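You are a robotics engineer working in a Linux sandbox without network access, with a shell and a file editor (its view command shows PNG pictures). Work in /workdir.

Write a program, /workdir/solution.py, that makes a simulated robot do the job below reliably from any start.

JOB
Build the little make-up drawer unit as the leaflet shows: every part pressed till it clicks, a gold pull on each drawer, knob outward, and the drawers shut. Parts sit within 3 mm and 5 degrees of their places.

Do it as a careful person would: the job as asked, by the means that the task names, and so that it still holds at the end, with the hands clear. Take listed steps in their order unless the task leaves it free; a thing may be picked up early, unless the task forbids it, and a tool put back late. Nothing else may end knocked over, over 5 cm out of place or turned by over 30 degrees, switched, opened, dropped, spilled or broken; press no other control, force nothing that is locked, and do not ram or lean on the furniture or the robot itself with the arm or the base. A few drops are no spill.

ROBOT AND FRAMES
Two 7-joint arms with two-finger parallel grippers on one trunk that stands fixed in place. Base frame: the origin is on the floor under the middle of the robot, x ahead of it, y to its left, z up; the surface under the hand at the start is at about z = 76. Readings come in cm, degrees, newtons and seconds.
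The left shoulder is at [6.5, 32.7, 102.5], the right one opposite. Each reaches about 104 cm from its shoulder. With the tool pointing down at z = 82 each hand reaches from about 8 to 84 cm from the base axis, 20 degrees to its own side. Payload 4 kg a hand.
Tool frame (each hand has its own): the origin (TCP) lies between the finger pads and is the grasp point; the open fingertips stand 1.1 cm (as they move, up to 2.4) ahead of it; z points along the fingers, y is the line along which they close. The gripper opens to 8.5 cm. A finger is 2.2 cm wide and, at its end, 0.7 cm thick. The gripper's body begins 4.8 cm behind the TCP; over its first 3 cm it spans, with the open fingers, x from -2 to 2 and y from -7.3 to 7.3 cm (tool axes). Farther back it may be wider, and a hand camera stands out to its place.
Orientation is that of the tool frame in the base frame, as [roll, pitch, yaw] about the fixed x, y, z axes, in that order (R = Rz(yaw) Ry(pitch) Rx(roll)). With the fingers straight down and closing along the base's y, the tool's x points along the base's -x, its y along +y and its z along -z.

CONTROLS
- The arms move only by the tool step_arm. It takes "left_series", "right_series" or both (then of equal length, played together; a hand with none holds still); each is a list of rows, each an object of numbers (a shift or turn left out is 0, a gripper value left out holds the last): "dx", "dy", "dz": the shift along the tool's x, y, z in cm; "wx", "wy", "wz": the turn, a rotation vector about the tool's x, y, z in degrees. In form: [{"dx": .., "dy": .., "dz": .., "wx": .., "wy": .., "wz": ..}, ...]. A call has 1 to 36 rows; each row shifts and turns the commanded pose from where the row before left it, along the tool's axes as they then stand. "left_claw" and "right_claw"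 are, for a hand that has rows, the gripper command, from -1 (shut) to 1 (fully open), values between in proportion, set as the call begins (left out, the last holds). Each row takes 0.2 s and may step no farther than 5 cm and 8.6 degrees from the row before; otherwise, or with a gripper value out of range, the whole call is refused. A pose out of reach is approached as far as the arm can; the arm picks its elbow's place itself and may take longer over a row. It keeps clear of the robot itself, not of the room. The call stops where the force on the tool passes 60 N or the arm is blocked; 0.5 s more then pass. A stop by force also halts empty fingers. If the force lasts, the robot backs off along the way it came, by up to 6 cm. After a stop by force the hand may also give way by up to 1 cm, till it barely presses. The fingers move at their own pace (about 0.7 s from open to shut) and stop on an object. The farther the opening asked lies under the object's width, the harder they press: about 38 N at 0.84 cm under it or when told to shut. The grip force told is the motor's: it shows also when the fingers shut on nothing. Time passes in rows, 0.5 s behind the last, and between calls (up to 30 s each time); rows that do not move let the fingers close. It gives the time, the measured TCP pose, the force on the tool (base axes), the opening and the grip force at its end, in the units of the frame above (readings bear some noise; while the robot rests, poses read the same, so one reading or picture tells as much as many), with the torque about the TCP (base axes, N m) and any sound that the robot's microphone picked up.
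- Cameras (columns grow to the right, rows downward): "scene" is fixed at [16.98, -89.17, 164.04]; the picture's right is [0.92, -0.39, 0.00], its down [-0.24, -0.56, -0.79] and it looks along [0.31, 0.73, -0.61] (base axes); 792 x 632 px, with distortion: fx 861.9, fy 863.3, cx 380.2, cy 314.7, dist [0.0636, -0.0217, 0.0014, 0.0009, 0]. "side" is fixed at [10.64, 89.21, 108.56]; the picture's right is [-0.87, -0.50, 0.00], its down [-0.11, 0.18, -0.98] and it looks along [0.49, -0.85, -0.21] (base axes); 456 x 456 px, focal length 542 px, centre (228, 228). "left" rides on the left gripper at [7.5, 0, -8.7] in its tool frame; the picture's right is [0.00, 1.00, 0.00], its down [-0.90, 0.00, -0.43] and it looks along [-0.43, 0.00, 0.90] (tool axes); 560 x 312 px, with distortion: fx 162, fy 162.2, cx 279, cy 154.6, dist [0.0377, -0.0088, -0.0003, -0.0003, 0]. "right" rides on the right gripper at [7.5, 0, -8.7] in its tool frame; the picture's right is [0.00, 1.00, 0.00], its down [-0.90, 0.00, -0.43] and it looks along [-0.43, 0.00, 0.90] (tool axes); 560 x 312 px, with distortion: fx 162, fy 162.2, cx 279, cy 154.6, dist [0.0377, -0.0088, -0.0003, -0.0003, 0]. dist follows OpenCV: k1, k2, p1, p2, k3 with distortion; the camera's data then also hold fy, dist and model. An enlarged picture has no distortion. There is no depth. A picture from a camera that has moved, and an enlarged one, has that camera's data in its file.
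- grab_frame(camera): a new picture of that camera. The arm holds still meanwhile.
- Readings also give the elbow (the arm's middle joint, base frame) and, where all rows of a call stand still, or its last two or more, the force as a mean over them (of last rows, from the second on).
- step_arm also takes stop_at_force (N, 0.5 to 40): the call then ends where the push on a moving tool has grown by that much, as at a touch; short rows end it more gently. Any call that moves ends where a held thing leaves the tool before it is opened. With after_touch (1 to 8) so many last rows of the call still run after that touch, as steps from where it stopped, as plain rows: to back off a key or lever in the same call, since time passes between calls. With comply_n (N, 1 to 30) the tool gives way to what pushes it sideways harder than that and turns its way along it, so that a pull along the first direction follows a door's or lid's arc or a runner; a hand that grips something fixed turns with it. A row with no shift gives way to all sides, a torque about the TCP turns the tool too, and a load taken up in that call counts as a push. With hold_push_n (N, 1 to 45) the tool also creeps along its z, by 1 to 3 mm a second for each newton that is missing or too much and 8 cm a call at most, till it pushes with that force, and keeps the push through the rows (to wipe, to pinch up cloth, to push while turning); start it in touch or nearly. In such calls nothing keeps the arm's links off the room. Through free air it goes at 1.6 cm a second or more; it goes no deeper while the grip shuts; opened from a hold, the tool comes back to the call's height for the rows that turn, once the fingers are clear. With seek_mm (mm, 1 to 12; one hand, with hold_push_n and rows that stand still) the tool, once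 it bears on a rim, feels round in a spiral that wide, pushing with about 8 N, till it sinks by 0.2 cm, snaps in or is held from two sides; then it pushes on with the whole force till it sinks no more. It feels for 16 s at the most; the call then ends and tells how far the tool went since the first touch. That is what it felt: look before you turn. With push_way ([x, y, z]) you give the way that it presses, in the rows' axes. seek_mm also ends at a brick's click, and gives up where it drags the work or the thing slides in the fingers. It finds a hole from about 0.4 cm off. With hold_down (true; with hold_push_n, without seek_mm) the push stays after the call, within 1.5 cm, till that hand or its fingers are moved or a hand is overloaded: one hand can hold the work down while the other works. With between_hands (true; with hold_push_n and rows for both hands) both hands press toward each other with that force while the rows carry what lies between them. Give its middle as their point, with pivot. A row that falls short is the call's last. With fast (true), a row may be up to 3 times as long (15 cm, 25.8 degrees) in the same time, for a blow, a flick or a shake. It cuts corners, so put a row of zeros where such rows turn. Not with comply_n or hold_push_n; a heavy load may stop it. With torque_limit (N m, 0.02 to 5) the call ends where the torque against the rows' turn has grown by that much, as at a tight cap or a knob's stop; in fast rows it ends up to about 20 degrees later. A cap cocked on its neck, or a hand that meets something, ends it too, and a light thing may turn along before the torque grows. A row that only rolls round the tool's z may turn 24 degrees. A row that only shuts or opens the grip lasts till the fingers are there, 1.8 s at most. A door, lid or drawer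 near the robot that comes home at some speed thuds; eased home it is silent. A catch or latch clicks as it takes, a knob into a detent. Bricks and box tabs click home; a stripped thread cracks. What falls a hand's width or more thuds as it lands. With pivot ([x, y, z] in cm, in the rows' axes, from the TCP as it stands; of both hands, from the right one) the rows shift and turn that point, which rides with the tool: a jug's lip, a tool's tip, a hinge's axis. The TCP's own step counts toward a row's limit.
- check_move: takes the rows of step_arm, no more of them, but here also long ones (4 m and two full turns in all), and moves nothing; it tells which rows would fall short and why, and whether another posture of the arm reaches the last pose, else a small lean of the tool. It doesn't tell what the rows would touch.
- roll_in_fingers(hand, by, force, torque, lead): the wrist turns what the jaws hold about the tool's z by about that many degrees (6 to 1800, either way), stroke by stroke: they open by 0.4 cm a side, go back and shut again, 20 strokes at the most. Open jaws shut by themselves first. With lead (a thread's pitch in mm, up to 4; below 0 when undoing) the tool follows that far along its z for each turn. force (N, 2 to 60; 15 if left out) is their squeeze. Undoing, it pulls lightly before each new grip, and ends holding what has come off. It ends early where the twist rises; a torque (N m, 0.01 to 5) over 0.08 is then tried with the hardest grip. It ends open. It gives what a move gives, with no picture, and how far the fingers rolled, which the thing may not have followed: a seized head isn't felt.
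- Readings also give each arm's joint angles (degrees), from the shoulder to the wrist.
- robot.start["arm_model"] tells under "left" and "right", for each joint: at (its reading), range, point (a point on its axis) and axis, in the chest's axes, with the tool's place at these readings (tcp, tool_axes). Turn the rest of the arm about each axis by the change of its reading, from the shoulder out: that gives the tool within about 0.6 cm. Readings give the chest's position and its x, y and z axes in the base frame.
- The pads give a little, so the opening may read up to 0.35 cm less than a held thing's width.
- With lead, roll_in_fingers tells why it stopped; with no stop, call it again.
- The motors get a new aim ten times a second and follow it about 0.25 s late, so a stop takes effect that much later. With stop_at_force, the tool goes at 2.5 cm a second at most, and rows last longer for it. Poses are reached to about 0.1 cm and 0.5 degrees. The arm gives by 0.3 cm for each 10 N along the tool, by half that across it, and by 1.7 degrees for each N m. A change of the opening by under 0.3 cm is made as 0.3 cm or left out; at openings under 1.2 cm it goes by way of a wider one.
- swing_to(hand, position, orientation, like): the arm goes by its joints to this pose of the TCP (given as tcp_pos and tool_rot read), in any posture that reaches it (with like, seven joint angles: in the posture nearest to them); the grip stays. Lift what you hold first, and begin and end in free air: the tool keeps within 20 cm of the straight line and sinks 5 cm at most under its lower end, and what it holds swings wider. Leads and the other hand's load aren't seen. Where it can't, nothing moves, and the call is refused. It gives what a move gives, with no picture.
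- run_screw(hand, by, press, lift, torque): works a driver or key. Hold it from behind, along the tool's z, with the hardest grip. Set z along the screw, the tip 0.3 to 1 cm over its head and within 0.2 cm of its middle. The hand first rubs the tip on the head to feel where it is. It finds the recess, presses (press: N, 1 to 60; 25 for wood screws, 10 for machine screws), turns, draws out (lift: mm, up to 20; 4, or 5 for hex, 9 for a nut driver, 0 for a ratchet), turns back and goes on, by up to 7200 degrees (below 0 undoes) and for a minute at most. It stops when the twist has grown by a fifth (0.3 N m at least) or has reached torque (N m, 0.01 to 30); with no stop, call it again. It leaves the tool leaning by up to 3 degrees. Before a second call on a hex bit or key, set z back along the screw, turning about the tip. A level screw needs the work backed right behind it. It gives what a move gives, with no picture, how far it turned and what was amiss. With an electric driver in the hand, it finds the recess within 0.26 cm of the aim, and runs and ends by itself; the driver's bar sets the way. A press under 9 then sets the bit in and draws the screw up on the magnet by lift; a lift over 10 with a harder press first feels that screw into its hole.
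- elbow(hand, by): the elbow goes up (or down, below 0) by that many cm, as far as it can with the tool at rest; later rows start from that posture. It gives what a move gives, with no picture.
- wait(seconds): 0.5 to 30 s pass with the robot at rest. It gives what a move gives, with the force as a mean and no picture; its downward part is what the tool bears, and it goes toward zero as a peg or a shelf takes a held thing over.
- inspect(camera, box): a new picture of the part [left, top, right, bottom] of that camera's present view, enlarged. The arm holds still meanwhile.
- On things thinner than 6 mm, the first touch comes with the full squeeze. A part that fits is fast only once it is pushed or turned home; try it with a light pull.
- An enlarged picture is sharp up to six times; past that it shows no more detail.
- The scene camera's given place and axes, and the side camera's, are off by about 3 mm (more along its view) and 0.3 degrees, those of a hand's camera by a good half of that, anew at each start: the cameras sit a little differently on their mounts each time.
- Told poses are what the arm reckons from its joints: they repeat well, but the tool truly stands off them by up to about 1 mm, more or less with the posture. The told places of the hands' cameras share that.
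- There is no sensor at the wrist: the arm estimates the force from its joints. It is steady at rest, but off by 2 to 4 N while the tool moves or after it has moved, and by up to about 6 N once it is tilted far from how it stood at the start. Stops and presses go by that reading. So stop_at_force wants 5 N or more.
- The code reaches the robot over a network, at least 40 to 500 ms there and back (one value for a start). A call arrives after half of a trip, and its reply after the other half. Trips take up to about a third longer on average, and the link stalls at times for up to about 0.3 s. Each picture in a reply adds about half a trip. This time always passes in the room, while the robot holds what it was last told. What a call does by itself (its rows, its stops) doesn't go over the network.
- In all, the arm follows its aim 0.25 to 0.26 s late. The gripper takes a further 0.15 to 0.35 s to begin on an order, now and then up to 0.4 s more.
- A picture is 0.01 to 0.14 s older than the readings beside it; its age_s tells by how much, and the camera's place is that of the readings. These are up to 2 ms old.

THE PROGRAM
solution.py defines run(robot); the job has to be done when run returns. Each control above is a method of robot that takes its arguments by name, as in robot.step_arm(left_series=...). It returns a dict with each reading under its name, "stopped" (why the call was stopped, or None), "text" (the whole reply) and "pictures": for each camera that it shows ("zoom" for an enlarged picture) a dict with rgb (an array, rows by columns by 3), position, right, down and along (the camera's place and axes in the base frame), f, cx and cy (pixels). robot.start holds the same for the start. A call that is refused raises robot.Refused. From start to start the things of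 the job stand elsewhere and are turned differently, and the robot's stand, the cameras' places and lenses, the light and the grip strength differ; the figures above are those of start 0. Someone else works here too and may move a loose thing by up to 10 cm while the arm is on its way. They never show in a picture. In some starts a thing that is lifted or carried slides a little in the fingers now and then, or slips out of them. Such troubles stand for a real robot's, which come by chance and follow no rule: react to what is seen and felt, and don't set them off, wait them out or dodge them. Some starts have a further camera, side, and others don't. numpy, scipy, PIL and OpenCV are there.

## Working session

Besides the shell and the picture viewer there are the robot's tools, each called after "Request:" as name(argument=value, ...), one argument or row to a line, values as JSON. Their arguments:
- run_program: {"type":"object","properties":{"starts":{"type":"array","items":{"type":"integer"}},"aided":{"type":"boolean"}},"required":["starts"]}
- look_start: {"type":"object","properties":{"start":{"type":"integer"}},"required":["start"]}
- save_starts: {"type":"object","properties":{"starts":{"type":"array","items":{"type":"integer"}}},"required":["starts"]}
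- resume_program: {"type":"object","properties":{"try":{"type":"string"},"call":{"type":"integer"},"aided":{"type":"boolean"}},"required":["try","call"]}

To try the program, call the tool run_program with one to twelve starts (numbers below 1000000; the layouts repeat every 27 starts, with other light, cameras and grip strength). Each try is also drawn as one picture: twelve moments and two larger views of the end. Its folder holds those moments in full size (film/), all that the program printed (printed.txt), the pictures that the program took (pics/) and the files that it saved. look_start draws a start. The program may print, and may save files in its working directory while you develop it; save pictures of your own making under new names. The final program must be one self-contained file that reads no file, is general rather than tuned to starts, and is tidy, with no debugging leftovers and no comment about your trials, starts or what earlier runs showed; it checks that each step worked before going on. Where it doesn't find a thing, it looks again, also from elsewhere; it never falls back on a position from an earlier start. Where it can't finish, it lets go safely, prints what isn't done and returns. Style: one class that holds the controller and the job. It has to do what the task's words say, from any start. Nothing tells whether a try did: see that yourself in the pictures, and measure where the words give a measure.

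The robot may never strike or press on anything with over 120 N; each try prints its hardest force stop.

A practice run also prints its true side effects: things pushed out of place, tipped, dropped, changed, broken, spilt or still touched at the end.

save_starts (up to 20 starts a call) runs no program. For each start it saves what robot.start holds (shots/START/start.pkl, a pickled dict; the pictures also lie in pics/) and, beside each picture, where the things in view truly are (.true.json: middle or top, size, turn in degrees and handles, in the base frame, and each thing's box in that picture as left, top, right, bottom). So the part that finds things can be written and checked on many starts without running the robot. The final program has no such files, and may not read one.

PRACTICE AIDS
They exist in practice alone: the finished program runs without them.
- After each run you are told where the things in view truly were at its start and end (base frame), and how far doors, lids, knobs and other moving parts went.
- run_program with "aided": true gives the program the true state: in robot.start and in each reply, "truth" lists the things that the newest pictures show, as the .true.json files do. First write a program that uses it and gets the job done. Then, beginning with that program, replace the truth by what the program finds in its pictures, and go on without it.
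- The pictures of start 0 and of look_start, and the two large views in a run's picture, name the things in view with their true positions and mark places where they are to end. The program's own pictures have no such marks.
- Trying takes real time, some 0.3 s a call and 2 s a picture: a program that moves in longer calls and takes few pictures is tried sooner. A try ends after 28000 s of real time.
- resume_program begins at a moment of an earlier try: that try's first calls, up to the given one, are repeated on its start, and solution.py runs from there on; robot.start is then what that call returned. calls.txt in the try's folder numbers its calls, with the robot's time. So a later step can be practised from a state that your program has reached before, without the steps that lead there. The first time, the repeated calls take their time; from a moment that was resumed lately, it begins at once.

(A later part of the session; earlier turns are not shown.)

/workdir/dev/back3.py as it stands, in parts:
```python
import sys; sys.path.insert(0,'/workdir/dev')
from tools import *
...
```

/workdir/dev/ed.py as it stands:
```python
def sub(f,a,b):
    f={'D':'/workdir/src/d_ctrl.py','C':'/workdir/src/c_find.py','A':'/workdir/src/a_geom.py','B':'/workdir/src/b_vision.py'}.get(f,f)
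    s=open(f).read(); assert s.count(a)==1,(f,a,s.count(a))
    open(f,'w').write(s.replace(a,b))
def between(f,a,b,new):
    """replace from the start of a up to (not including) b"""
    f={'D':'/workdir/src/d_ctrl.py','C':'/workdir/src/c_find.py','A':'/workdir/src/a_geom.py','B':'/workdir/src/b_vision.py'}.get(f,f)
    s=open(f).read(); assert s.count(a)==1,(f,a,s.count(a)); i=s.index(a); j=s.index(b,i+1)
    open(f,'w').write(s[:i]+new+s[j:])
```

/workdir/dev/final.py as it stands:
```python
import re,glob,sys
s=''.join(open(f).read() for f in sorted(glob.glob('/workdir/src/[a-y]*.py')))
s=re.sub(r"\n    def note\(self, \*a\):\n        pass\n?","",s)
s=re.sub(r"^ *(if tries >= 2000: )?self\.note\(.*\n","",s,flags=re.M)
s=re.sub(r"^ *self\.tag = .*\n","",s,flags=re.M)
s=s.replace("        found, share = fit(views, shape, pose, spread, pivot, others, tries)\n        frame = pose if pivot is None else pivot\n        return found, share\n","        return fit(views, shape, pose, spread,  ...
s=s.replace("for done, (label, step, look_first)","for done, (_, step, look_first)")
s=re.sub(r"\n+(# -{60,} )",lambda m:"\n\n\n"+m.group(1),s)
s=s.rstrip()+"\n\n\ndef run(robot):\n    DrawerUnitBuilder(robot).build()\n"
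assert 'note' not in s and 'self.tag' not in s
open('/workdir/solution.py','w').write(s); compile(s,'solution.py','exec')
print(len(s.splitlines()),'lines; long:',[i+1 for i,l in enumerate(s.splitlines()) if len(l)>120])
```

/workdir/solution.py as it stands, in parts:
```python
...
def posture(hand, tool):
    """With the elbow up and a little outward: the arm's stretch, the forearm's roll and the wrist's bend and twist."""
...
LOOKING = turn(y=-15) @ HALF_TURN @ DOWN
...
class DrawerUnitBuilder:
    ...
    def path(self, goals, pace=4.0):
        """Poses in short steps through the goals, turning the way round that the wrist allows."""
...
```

```bash
cd /workdir && python3 dev/final.py && cp solution.py dev/final_v3.py && (python3 -m pyflakes solution.py 2>&1 | head; python3 - <<'EOF'
import re,ast
s=open('/workdir/solution.py').read()
t=ast.parse(s)
names=[n.name for n in ast.walk(t) if isinstance(n,(ast.FunctionDef,ast.ClassDef))]
names+=[x.id for n in t.body if isinstance(n,ast.Assign) for tg in n.targets for x in ast.walk(tg) if isinstance(x,ast.Name)]
print([n for n in names if len(re.findall(r'\b'+n+r'\b',s))<2])
print(re.findall(r'.*\b(?:open|pickle|truth|print)\(.*',s))
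EOF
); sed -n 375,700p solution.py
```

```text
1775 lines; long: []
python3.13: No module named pyflakes
['__init__']
["                print(f'Stopped: {trouble}. Not done:', ', '.join(step[0] for step in steps[done:]))"]


# ---------------------------------------------------------------- pictures

def view_of(picture, offset=0.0):
    """An enlarged picture, with its camera's place corrected by offset."""
    rgb = picture['rgb']
    red, green, blue = np.log(rgb.astype(np.float32) + 18).transpose(2, 0, 1)
    tones = np.dstack([(red + green + blue) / 3, 1.2 * (red - green), 0.9 * ((red + green) / 2 - blue)])
    return Record(rgb=rgb, tones=cv2.GaussianBlur(tones, (0, 0), 0.6), eye=np.array(picture['position']) + offset,
                  axes=np.array([picture['right'], picture['down'], picture['along']]), f=picture['f'],
                  centre=np.array([picture['cx'], picture['cy']]), size=np.array(rgb.shape[1::-1]), blockers=[])


def moved(view, change):
    return Record(**{**vars(view), 'eye': carry(change, view.eye), 'axes': view.axes @ change[:3, :3].T})


def project(view, points):
    local = (points - view.eye) @ view.axes.T
    return view.f * local[..., :2] / np.maximum(local[..., 2:], 0.1) + view.centre


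def entries(starts, ways, boxes):
    """How far along its way each ray enters the first of the boxes; infinite if it misses them all."""
    ways = np.where(np.abs(ways) < 1e-9, 1e-9, ways)[..., None, :]
    low, high = ((boxes[..., end] - starts[..., None, :]) / ways for end in (0, 1))
    enter, leave = np.minimum(low, high).max(-1), np.maximum(low, high).min(-1)
    return np.where((enter < leave) & (leave > 0), enter, np.inf).min(-1)


def depths(starts, ways, boxes, pose):
    return entries(carry(inverse(pose), starts), ways @ pose[:3, :3], boxes)


def seen_edges(view, shape, pose, others=()):
    """The points on a part's rounded edges that a view shows, with their pixels and their normals in the picture."""
    points = carry(pose, shape.points)
    first, second, tangents = (v @ pose[:3, :3].T for v in (*shape.normals, shape.tangents))
    to_eye = unit(view.eye - points)
    pixels = project(view, points)
    facing = np.sum(first * to_eye, 1), np.sum(second * to_eye, 1)
    keep = np.where(shape.convex, np.maximum(*facing), np.minimum(*facing)) > 0
    keep &= ((pixels > 3) & (pixels < view.size - 4)).all(1) & (np.abs(np.sum(tangents * to_eye, 1)) < 0.99)
    for boxes, where in [(shape.boxes, pose), *view.blockers, *others]:
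        if keep.any():
            starts = (points + 0.01 * (first + second))[keep]
            keep[keep] = depths(starts, view.eye - starts, boxes, where) >= 1
    across = unit(np.cross(tangents, to_eye))
    across *= np.sign(np.sum(across * (first + second), 1))[:, None]
    bulge = np.where((np.minimum(*facing) < 0)[:, None], across, unit(first + second))
    points = (points + shape.bevel[:, None] * (bulge - first - second))[keep]
    pixels = project(view, points)
    along = unit(project(view, points + 0.01 * tangents[keep]) - pixels)
    return points, pixels, along[:, ::-1] * (1, -1)


def edge_profiles(view, pixels, normals, reach):
    """Along each normal: how strong an edge lies at each whole pixel (0 to 1), and its exact offset."""
    offsets = np.arange(-reach - 3, reach + 4)
    sideways = np.linspace(-3, 3, 5)
    grid = (pixels[:, None, None] + normals[:, None, None] * offsets[:, None]
            + (normals[:, ::-1] * (1, -1))[:, None, None] * sideways[:, None, None]).astype(np.float32)
    grid = grid.reshape(-1, len(offsets), 2)
    strips = cv2.remap(view.tones, grid, None, cv2.INTER_LINEAR, borderMode=cv2.BORDER_REPLICATE)
    strips = strips.reshape(len(pixels), len(sideways), len(offsets), 3)
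    slope = np.linalg.norm(ndimage.gaussian_filter1d(strips.mean(1), 0.7, axis=1, order=1), axis=-1)
    askew = np.linalg.norm(strips[:, 3:].mean(1) - strips[:, :2].mean(1), axis=-1) / 4.5
    before, here, after = slope[:, 2:-4], slope[:, 3:-3], slope[:, 4:-2]
    contrast = np.maximum(here - 1.5 * askew[:, 3:-3] - 0.003, 0) * ((here >= before) & (here > after))
    bend = np.minimum(before - 2 * here + after, -1e-9)
    return contrast / (contrast + 0.02), offsets[3:-3] + np.clip(0.5 * (before - after) / bend, -0.5, 0.5)


def measure_edges(views, shape, pose, pivot, spread, others):
    """Edge profiles about the outline of a part, and how its motion in the pivot's frame shifts that outline."""
    found = []
    for view in views:
        points, pixels, normals = seen_edges(view, shape, pose, others)
        if len(points):
            axes = pivot[:3, :3].T[:, None]
            moves = np.concatenate([axes + 0 * points, np.radians(np.cross(axes, points - place_of(pivot)))])
            slopes = np.sum((project(view, points + 0.01 * moves) - pixels) * normals, -1).T / 0.01
            found.append((view, pixels, normals, slopes, view.f / np.linalg.norm(points - view.eye, axis=1)))
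    if sum(len(f[1]) for f in found) < 12:
        return None
    slopes, scale = (np.concatenate([f[k] for f in found]) for k in (3, 4))
    sway = np.linalg.norm(slopes * spread, axis=1)
    reach = int(np.clip(2.5 * np.percentile(sway, 90) + 5, 6, 120))
    strength, offsets = map(np.vstack, zip(*(edge_profiles(*f[:3], reach) for f in found)))
    return Record(slopes=slopes, strength=strength, offsets=offsets, reach=reach, scale=scale, sway=np.median(sway))


def search_motion(edges, spread, tries):
    """Motions within spread that bring the outline onto edges in the picture, best first, and their scores."""
    draw = np.random.default_rng(0)
    some = draw.permutation(len(edges.slopes))[:220]
    slopes, rows = edges.slopes[some].T, np.arange(len(some))
    motions = draw.uniform(-2, 2, (tries, 6)) * spread
    motions[0] = 0
    for width, kept in ((0.25, 60), (0.12, 20), (0.06, 8)):
        blur = max(1.0, width * edges.sway)
        taps = np.arange(-int(2.5 * blur), int(2.5 * blur) + 1)
        table = np.exp(ndimage.grey_dilation(np.log(edges.strength[some] + 1e-3),
                                             structure=-0.5 * (taps[None] / blur) ** 2))
        columns = np.clip(np.rint(motions @ slopes).astype(int) + edges.reach, 0, 2 * edges.reach)
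        scores = table[rows, columns].mean(1) - 0.002 * np.sum((motions / np.maximum(spread, 1e-9)) ** 2, 1)
        order = np.argsort(-scores)[:kept]
        best = motions[order]
        motions = np.vstack([best, np.repeat(best, tries // (2 * kept), 0)])
        motions[kept:] += draw.normal(0, width, (len(motions) - kept, 6)) * spread
    return best, scores[order]


def polish_motion(edges, motion, gone, spread, widths):
    """Least squares on the nearest edges; gone is the motion made before. Also gives the share of outline found."""
    rows = np.arange(len(edges.slopes))
    prior = np.diag(1 / np.maximum(spread, 1e-4) ** 2)
    for width in widths:
        misses = edges.offsets - (edges.slopes @ motion)[:, None]
        likely = edges.strength * np.exp(-0.5 * (misses / width) ** 2)
        pick = likely.argmax(1)
        weights = likely[rows, pick] / (0.06 * edges.scale + 1) ** 2
        normal = (edges.slopes.T * weights) @ edges.slopes + prior
        motion = motion + np.linalg.solve(normal, (edges.slopes.T * weights) @ misses[rows, pick]
                                          - prior @ (gone + motion))
    near = np.abs(misses) < np.maximum(1.0, 0.04 * edges.scale)[:, None]
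    return motion, np.minimum((edges.strength * near).max(1) / 0.4, 1).mean()


def fit(views, shape, pose, spread, pivot=None, others=(), tries=2000):
    """Fits a part to pictures. It may shift along and turn about the pivot's axes (its own, if none is given) by
    about twice the six numbers in spread. Gives the pose and the share of its outline that the pictures bear out."""
    spread = np.array(spread, float)
    hinge = np.eye(4) if pivot is None else inverse(pose) @ pivot
    gone, share = np.zeros(6), 0.0
    for stage, (span, widths) in enumerate(((1.0, (3, 2, 1.5)), (0.25, (2, 1.5, 1)), (0.0, (1.5, 1, 1, 0.8, 0.8)))):
        edges = measure_edges(views, shape, pose, pose @ hinge, span * spread, others)
        if edges is None:
            return pose, 0.0
        starts = search_motion(edges, span * spread, tries >> stage)[0][:3] if span and tries else [np.zeros(6)]
        motion, share = max((polish_motion(edges, m, gone, spread, widths) for m in starts), key=lambda m: m[1])
        pose = pose @ hinge @ shift(*motion[:3]) @ turn(*motion[3:]) @ inverse(hinge)
        gone += motion
    return pose, share


# ---------------------------------------------------------------- finding parts from above

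CELL = 0.2
PLAN = np.dstack(np.meshgrid(np.arange(36, 90, CELL), np.arange(-62, 62, CELL), indexing='ij'))
RIM_HEIGHTS = {'plinth': 1.6, 'tray': 3.2, 'drawer': 3.0}


def laid_flat(view, z):
    """A view's tones as they lie on the level plane at z, and which cells of that plane the view takes in."""
    pixels = project(view, np.dstack([PLAN, np.full(PLAN.shape[:2], z)])).astype(np.float32)
    return (cv2.remap(view.tones, pixels, None, cv2.INTER_LINEAR, borderMode=cv2.BORDER_REPLICATE),
            ((pixels > 3) & (pixels < view.size - 4)).all(-1))


def overhead(views, z, feature):
    """The mean of a feature of the tones on the plane at z; the view from most nearly above counts most."""
    total = weight = 0
    for view in views:
        tones, inside = laid_flat(view, z)
        share = inside / np.sum((PLAN - view.eye[:2]) ** 2 + 15 ** 2, -1) ** 2
        total, weight = total + share * feature(tones), weight + share
    return total / np.maximum(weight, 1e-20)


def woodenness(tones):
    redness, yellowness = tones[..., 1], tones[..., 2]
    return (yellowness > 0.22) & (redness > 0.05) & (redness < 1.1 * yellowness)


def goldenness(tones):
    return tones[..., 2] - 0.5 * np.abs(tones[..., 1] - 0.2)


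def edge_field(tones):
    """Edges as complex numbers: their length (0 to 1) tells the contrast, their angle twice the normal's."""
    slopes = cv2.Sobel(tones, cv2.CV_32F, 0, 1, scale=1 / 8) + 1j * cv2.Sobel(tones, cv2.CV_32F, 1, 0, scale=1 / 8)
    field = np.sum(slopes ** 2, -1)
    return field / (np.abs(field) + 0.025 ** 2)


def peaks(scores, apart, count):
    """The cells of the highest local maxima."""
    cells = np.argwhere(scores == ndimage.maximum_filter(scores, int(2 * apart / CELL)))
    return [tuple(cell) for cell in cells[np.argsort(-scores[tuple(cells.T)])[:count]]]


def find_board(views, z):
    """The pose of the board's outline that takes in the most wood."""
    wood, best = overhead(views, z, woodenness).astype(np.float32), (-1, None)
    for yaw in range(-10, 11):
        kernel = np.zeros((241, 451), np.float32)
        corners = carry(turn(z=yaw), SHAPES['board'].corners)[:, 1::-1] / CELL + (225, 120)
        cv2.fillConvexPoly(kernel, cv2.convexHull(np.rint(corners).astype(np.int32)), 1)
        scores = cv2.filter2D(wood, -1, kernel, borderType=cv2.BORDER_CONSTANT)
        best = max(best, (scores.max(), shift(*PLAN[peaks(scores, 5, 1)[0]], z) @ turn(z=yaw)), key=first_of)
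    return best[1]


def find_rims(views, kind, z):
    """Poses, up to half a turn, at which the rim of a kind of part lies best on edges in the views."""
    shape = SHAPES[kind]
    on_rim = np.abs(shape.points[:, 2] - RIM_HEIGHTS[kind]) + np.abs(shape.tangents[:, 2]) < 0.01
    field = overhead(views, z + RIM_HEIGHTS[kind], edge_field)
    field = ndimage.gaussian_filter(field, 0.15 / CELL).astype(np.complex64)
    yaws, scores = np.arange(-90, 90, 3), []
    for yaw in yaws:
        cells = np.rint(carry(turn(z=yaw), shape.points[on_rim])[:, :2] / CELL).astype(int) + 50
        along = carry(turn(z=yaw), shape.tangents[on_rim])
        kernel = np.zeros((101, 101), np.complex64)
        np.add.at(kernel, tuple(cells.T), -(along[:, 0] + 1j * along[:, 1]) ** 2)
        scores.append(sum(cv2.filter2D(part(field), -1, part(kernel)) for part in (np.real, np.imag)))
    best = np.argmax(scores, 0)
    return [shift(*PLAN[cell], z) @ turn(z=yaws[best[cell]]) for cell in peaks(np.max(scores, 0), 3, 14)]


def find_gold(views, z):
    """The places of the most golden spots. A pull may glare in one view, so the best view counts most."""
    maps = [ndimage.gaussian_filter(goldenness(tones) * inside, 0.6 / CELL)
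            for tones, inside in (laid_flat(view, z + 0.8) for view in views)]
    scores = np.max(maps, 0) + ndimage.gaussian_filter(overhead(views, z + 0.8, goldenness), 0.6 / CELL) / 2
    return [shift(*PLAN[cell], z + 0.8) for cell in peaks(scores, 1.6, 14)]


def notch_contrast(views, pose):
    """How much the middle of a drawer's front wall stands out from the wall on either side of it."""
    across, total = np.linspace(-2, 2, 41), 0.0
    flanks = np.abs(across) > 0.95
    for view, z in itertools.product(views, (3.0, 2.6, 2.2, 1.8)):
        pixels = project(view, carry(pose, [(-4.55, y, z) for y in across])).astype(np.float32)
        tones = cv2.remap(view.tones, pixels[None], None, cv2.INTER_LINEAR, borderMode=cv2.BORDER_REPLICATE)[0]
        slope, mean = np.polyfit(across[flanks], tones[flanks], 1)
        unevenness = np.linalg.norm(tones - mean - np.outer(across, slope), axis=1)
        middle, beside = unevenness[np.abs(across) < 0.7].mean(), unevenness[flanks].mean()
        total += max(0, middle - 2 * beside) / (middle + 0.03)
    return total / len(views)


def way_out(spot, board):
    """The way from the board's inner part to a spot, in the board's frame."""
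    place, inner = carry(inverse(board), place_of(spot))[:2], SHAPES['board'].bounds[:2, 1] - 1.5
    return np.append(place - np.clip(place, -inner, inner), 0)


def resting_poses(spot, board):
    """The ways in which a pull may lie at a spot: on any face, on the board, on the table or tipped between them."""
    (x, y, _), outward = carry(inverse(board), place_of(spot)), way_out(spot, board)
    out = np.linalg.norm(outward)
    grounds = ([shift(x, y)] * int(out < 2.2) + [shift(x, y, -0.9)] * int(out > 2.0)
               + [shift(x, y, -0.25) @ turn(*30 * np.cross((0, 0, 1), unit(outward)))] * int(0.8 < out < 3.2))
    faces = [(0.8, np.eye(4), 360), (1.2, turn(x=90), 360), (1.075, turn(y=90), 180), (1.075, turn(y=-90), 180)]
    return [shift(z=height) @ board @ ground @ turn(z=yaw) @ face
            for ground in grounds for height, face, circle in faces for yaw in range(0, circle, 20)]


# ---------------------------------------------------------------- finding fallen parts

# Redness and yellowness, less those of the board's wood.
PAINTS = {'wood': (0, 0), 'grey': (-0.18, -0.27), 'cream': (-0.11, -0.17), 'pink': (0.12, -0.2),
          'purple': (0.05, -0.44)}
PAINTED = {'side': 'purple', 'divider': 'purple', 'drawer': 'pink', 'tray': 'cream', 'back': 'cream', 'plinth': 'cream'}


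def leaning_poses(x, y):
    """The ways in which the back panel may stand, lean or lie after it has dropped on its way leftward to a place."""
    ways = itertools.product(range(-4, 5, 2), range(-10, 3, 4), (-16, -8, 0, 8, 16), range(-96, 31, 14))
    return [shift(x + dx, y + dy, BOARD_HEIGHT + (2 if tilt < -90 else -0.2)) @ turn(z=yaw) @ turn(y=tilt)
            for dx, dy, yaw, tilt in ways]


def paint_rays(view, paint, poses):
    """Rays through a view: their eyes, ways, and depths to the known things; and their votes, which are
    1 where they show the paint and no known thing accounts for it, and -1 where they show another."""
    pixels = np.dstack(np.meshgrid(*(np.arange(1, size, 3) for size in view.size))).reshape(-1, 2)
    ways = unit(np.column_stack([(pixels - view.centre) / view.f, np.ones(len(pixels))]) @ view.axes)
    table = np.array([depths(view.eye, ways, shape_of(name).boxes, pose) for name, pose in poses.items()])
    kinds = np.array([kind_of(name) for name in poses])[table.argmin(0)]
    tints = view.tones[pixels[:, 1], pixels[:, 0], 1:]
    tints = tints - np.median(tints[kinds == 'board'], 0)
    shown = np.linalg.norm(tints[:, None] - list(PAINTS.values()), axis=-1).argmin(1) == list(PAINTS).index(paint)
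    accounted = np.isin(kinds, [kind for kind in PAINTED if PAINTED[kind] == paint] + ['leaflet'] * (paint != 'cream'))
    keep = np.isfinite(table.min(0))
    for blocker in view.blockers:
        keep &= np.isinf(depths(view.eye, ways, *blocker))
    return [a[keep] for a in (view.eye + 0 * ways, ways, table.min(0), np.where(shown, ~accounted, -1))]


def find_painted(views, kind, poses, last_seen):
    """The most upright pose in which a part's bounds cover the largest stray patch of its paint near a place."""
    bounds, draw = SHAPES[kind].bounds, np.random.default_rng(0)
    eyes, ways, limits, votes = map(np.concatenate, zip(*(paint_rays(view, PAINTED[kind], poses) for view in views)))
    spots = eyes + ways * (limits[:, None] - 1.5)
    patches = spots[(votes > 0) & (np.linalg.norm((spots - last_seen)[:, :2], axis=1) < 24)]
    if len(patches) < 50:
        return None
    sample, radius = draw.choice(patches, 500), np.linalg.norm(np.ptp(bounds, axis=1)) / 2
    middle = sample[(np.linalg.norm(sample[:, None] - sample, axis=-1) < radius / 2).sum(1).argmax()]
    near = draw.permutation(np.flatnonzero((np.linalg.norm(spots - middle, axis=1) < radius + 6) & (votes != 0)))
    places = middle + draw.uniform((-3, -3, -2), (3, 3, 4), (1200, 3))
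    turns = Rotation.random(1200, random_state=0)
    for step in np.geomspace(1.5, 0.08, 16):
        some, axes = near[:int(250 / step ** 0.8) + 400], turns.as_matrix()
        starts = eyes[some] @ axes - places[:, None] @ axes + bounds.mean(1)
        scores = (entries(starts, ways[some] @ axes, bounds[None]) < limits[some]) @ votes[some]
        parents = np.argsort(-scores)[np.arange(300) % int(3 + 30 * step)]
        change = draw.normal(0, step, (300, 6)) * (np.arange(300) > 30 * step + 3)[:, None]
        places, turns = places[parents] + change[:, :3], Rotation.from_rotvec(0.2 * change[:, 3:]) * turns[parents]
    size, alike = np.ptp(bounds, axis=1), Rotation.create_group('O')
    alike = alike[np.abs(np.abs(alike.apply(size)) - size).max(1) < 0.3]
    pose = min((turn(*rotvec) for rotvec in (turns[0] * alike).as_rotvec(degrees=True)), key=tilt_of)
    return shift(*places[0]) @ pose @ shift(*-bounds.mean(1))


# ---------------------------------------------------------------- the job

SIDE_SEATS = [shift(-0.6, 5.75, 0.6), shift(-0.6, -5.75, 0.6)]
BACK_SEAT = shift(4.55, 0, 0.6)
DRAWER_SEATS = [shift(-0.4, 0, z) for z in (1.6, 5.1, 8.6)]
PULL_SEAT = shift(-5.175, 0, 2.2)
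TRAY_SEAT = shift(0, 0, 11.9)
```

```bash
cd /workdir && grep -n '\.rgb\|rgb=' solution.py; sed -n 700,745p solution.py; sed -n '/def measure(self/,/def accept/p' solution.py; tail -32 solution.py; grep -n "rgb" dev/*.py | grep -v final_ | head
```

```text
384:    return Record(rgb=rgb, tones=cv2.GaussianBlur(tones, (0, 0), 0.6), eye=np.array(picture['position']) + offset,
TRAY_SEAT = shift(0, 0, 11.9)
DIVIDER_SEAT = shift(0, 0, 1.3)

# How deep a part goes into its seat, the corner that goes in first, and the way that it is then drawn along.
JOINTS = {'side': Record(force=42, depth=1.0, corner=np.array([-4.5, 0, 0]), way=np.array([-1, 0, 0])),
          'back': Record(force=42, depth=1.0, corner=np.array([0, 6.0, 0]), way=np.array([0, 1, 0])),
          'tray': Record(force=6, depth=0.9, corner=np.array([-5.1, 0, 0]), way=np.array([1, 0, 0])),
          'divider': Record(force=35, depth=1.9, corner=np.array([5.15, 0, 0]), way=np.array([1, 0, 0])),
          'pull': Record(force=21, depth=1.6, way=np.zeros(3))}
SYMMETRIES = {'side': [HALF_TURN], 'back': [HALF_TURN], 'divider': [HALF_TURN]}

# How far a carried part keeps from other things, and the lanes along the board in which it may go round them.
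MARGINS = {'pull': 1.0, 'drawer': 1.5, 'tray': 3.0, 'side': 2.2, 'back': 2.2, 'divider': 2.2}
LANES = (0.5, -3.0, -7.0, -8.5)

# The back panel is brought in sideways behind the side panels, leaning forward so as to stay within reach.
BACK_WAY = [shift(0.9, y, 12.2) @ turn(y=-10) @ shift(z=-8.2) for y in (-14.5, 0)]

# The spaces that a drawer needs in front of the plinth, the back panel behind it, and a hand before a drawer's knob.
APRON = shift(-12.5)
APRON_SPACE = np.reshape([-21.5, -5.7, -6.5, 6.5, -1, 12], (1, 3, 2))
BACK_SPACE = np.reshape([4.6, 7.6, -21, 6.5, 2, 18], (1, 3, 2))
KNOB_SPACE = np.reshape([-9.8, -4.7, -3.4, 3.4, 0.5, 12], (1, 3, 2))

# The kit's board: how high it lies, and where its racks and the leaflet stand on it.
BOARD_HEIGHT = 76.9
RACKED = {'side 1': shift(6.2, -30.4), 'side 2': shift(6.2, -35.9), 'back': shift(7.8, -19.5),
          'divider': shift(-6.2, -33.5)}
FIXTURES = {'board': np.eye(4), 'table': shift(z=-0.9), 'leaflet': shift(13.15, 0, -0.9) @ turn(y=28)}

DRAWERS = ['drawer 1', 'drawer 2', 'drawer 3']
PARTS = ['plinth', *RACKED, *DRAWERS, 'tray', 'pull 1', 'pull 2', 'pull 3']
MOVABLE = ('drawer', 'tray', 'pull')
SCATTERED = ('plinth', *MOVABLE)
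KINDS = (*SCATTERED, 'side', 'back', 'divider')

# How a pull can be set down, the most useful way first.
PULL_STANCES = [np.eye(4), *(shift(z=0.275) @ turn(y=angle) for angle in (90, -90)),
                *(shift(z=0.4) @ turn(x=angle) for angle in (90, -90)), OVER]

STIFFNESS = 14.0
LOOKING = turn(y=-15) @ HALF_TURN @ DOWN
MEETING = shift(48, 0, 106)
READY_JOINTS = [-5, 15, -25, 95, 5, 70, -30]


    def measure(self, name, views, spread, pivot=None, tries=2000):
        """Fits a part to the views, starting from where it is thought to be."""
        (shape, others), pose = self.model(name), self.poses[name]
        return fit(views, shape, pose, spread, pivot, others, tries)

    def accept(self, name, pose, share):

    def give_up(self):
        """Puts down what is held, if need be just where it is."""
        with suppress(*self.setbacks):
            self.recover(MARGINS)
        with suppress(*self.setbacks):
            if self.load:
                self.nudge([0, 0, BOARD_HEIGHT - self.tool()[2, 3]], stop_at_force=8)
                self.let_go()

    def build(self):
        steps = [('left side panel', partial(self.fit_part, 'side 1', 'plinth', SIDE_SEATS[0]), True),
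                 ('right side panel', partial(self.fit_part, 'side 2', 'plinth', SIDE_SEATS[1]), False),
                 ('back panel', self.fit_back, False),
                 *((f'{storey} drawer', partial(self.fit_drawer, seat), True)
                   for storey, seat in zip(('bottom', 'middle', 'top'), DRAWER_SEATS)),
                 ('top tray', self.fit_tray, True),
                 ('divider', self.fit_divider, False),
                 ('shutting the drawers', lambda: [self.shut(name) for name in DRAWERS], False)]
        self.ready_arms()
        for done, (_, step, look_first) in enumerate(steps):
            trouble = self.carry_out(step, look_first)
            if trouble:
                print(f'Stopped: {trouble}. Not done:', ', '.join(step[0] for step in steps[done:]))
                self.give_up()
                break
        with suppress(*self.setbacks):
            self.park()


def run(robot):
    DrawerUnitBuilder(robot).build()
dev/back2.py:8:    v=load(f); w=g['view_of'](dict(rgb=v['rgb'],position=v['eye'],right=v['axes'][0],down=v['axes'][1],along=v['axes'][2],f=v['f'],cx=v['centre'][0],cy=v['centre'][1]))
dev/back3.py:8:    v=load(f); w=g['view_of'](dict(rgb=v['rgb'],position=v['eye'],right=v['axes'][0],down=v['axes'][1],along=v['axes'][2],f=v['f'],cx=v['centre'][0],cy=v['centre'][1]))
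dev/base.py:39:        cv2.imwrite(name+'.png', p['rgb'][..., ::-1])
dev/base.py:45:        cv2.imwrite(name+'.png', p['rgb'][..., ::-1])
dev/base.py:72:        im = cv2.warpAffine(p['rgb'], M, (w,h)); m = cv2.warpAffine(np.full((H,W),255,np.uint8), M, (w,h))==255
dev/base.py:74:    q = dict(ps[-1]); q.update(rgb=out, f=f, cx=-lo[0]*f, cy=-lo[1]*f)
dev/mock.py:49:        return s.reply(pictures={'zoom':dict(rgb=np.zeros((312,560,3),np.uint8),position=carry(P,CAMERA_MOUNT),right=A[0],down=A[1],along=A[2],f=162*k,cx=(279-box[0])*k,cy=(154.6-box[1])*k)})
dev/own.py:6:    v=vs[int(spec)]; im=np.clip(v.rgb*1.8,0,255).astype(np.uint8)
dev/pulls1.py:7:    v=load(f); w=g['view_of'](dict(rgb=v['rgb'],position=v['eye'],right=v['axes'][0],down=v['axes'][1],along=v['axes'][2],f=v['f'],cx=v['centre'][0],cy=v['centre'][1]))
dev/raw.py:5:    im=vs[int(spec)].rgb.copy(); cv2.putText(im,f'{d[-7:]} {spec}',(4,14),0,0.45,(255,0,0)); ims.append(im)
```

```bash
cd /workdir && python3 - <<'EOF'
import sys; sys.path.insert(0,'/workdir/dev')
from ed import *
sub('/workdir/dev/final.py','s=s.replace("for done,','''s=s.replace("""Record(rgb=rgb, tones=cv2.GaussianBlur(tones, (0, 0), 0.6), eye=np.array(picture['position']) + offset,""","""Record(tones=cv2.GaussianBlur(tones, (0, 0), 0.6), eye=np.array(picture['position']) + offset,""")
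s=s.replace("for done,''')
sub('D','''STIFFNESS = 14.0
LOOKING''','''# The arm's stiffness in N/cm, how a hand is turned to look down, where the hands meet, and a relaxed posture.
STIFFNESS = 14.0
LOOKING''')
EOF
python3 dev/final.py; cp solution.py dev/final_v3.py; grep -n 'rgb' solution.py; ls view pics | head -40; ls runs/00[0-3]*/pics | head -40
```

```text
1776 lines; long: []
381:    rgb = picture['rgb']
382:    red, green, blue = np.log(rgb.astype(np.float32) + 18).transpose(2, 0, 1)
386:                  centre=np.array([picture['cx'], picture['cy']]), size=np.array(rgb.shape[1::-1]), blockers=[])
985:        size = np.array(lens['rgb'].shape[1::-1], float)
pics:

view:
a.png
b.png
b3.png
b4.png
m0.png
m1.png
m2.png
000_left.json
000_left.png
000_right.json
000_right.png
000_scene.json
000_scene.png
000_side.json
000_side.png
001_zoom.json
001_zoom.png
004_right.json
004_right.png
005_zoom.json
005_zoom.png
006_zoom.json
006_zoom.png
007_zoom.json
007_zoom.png
```

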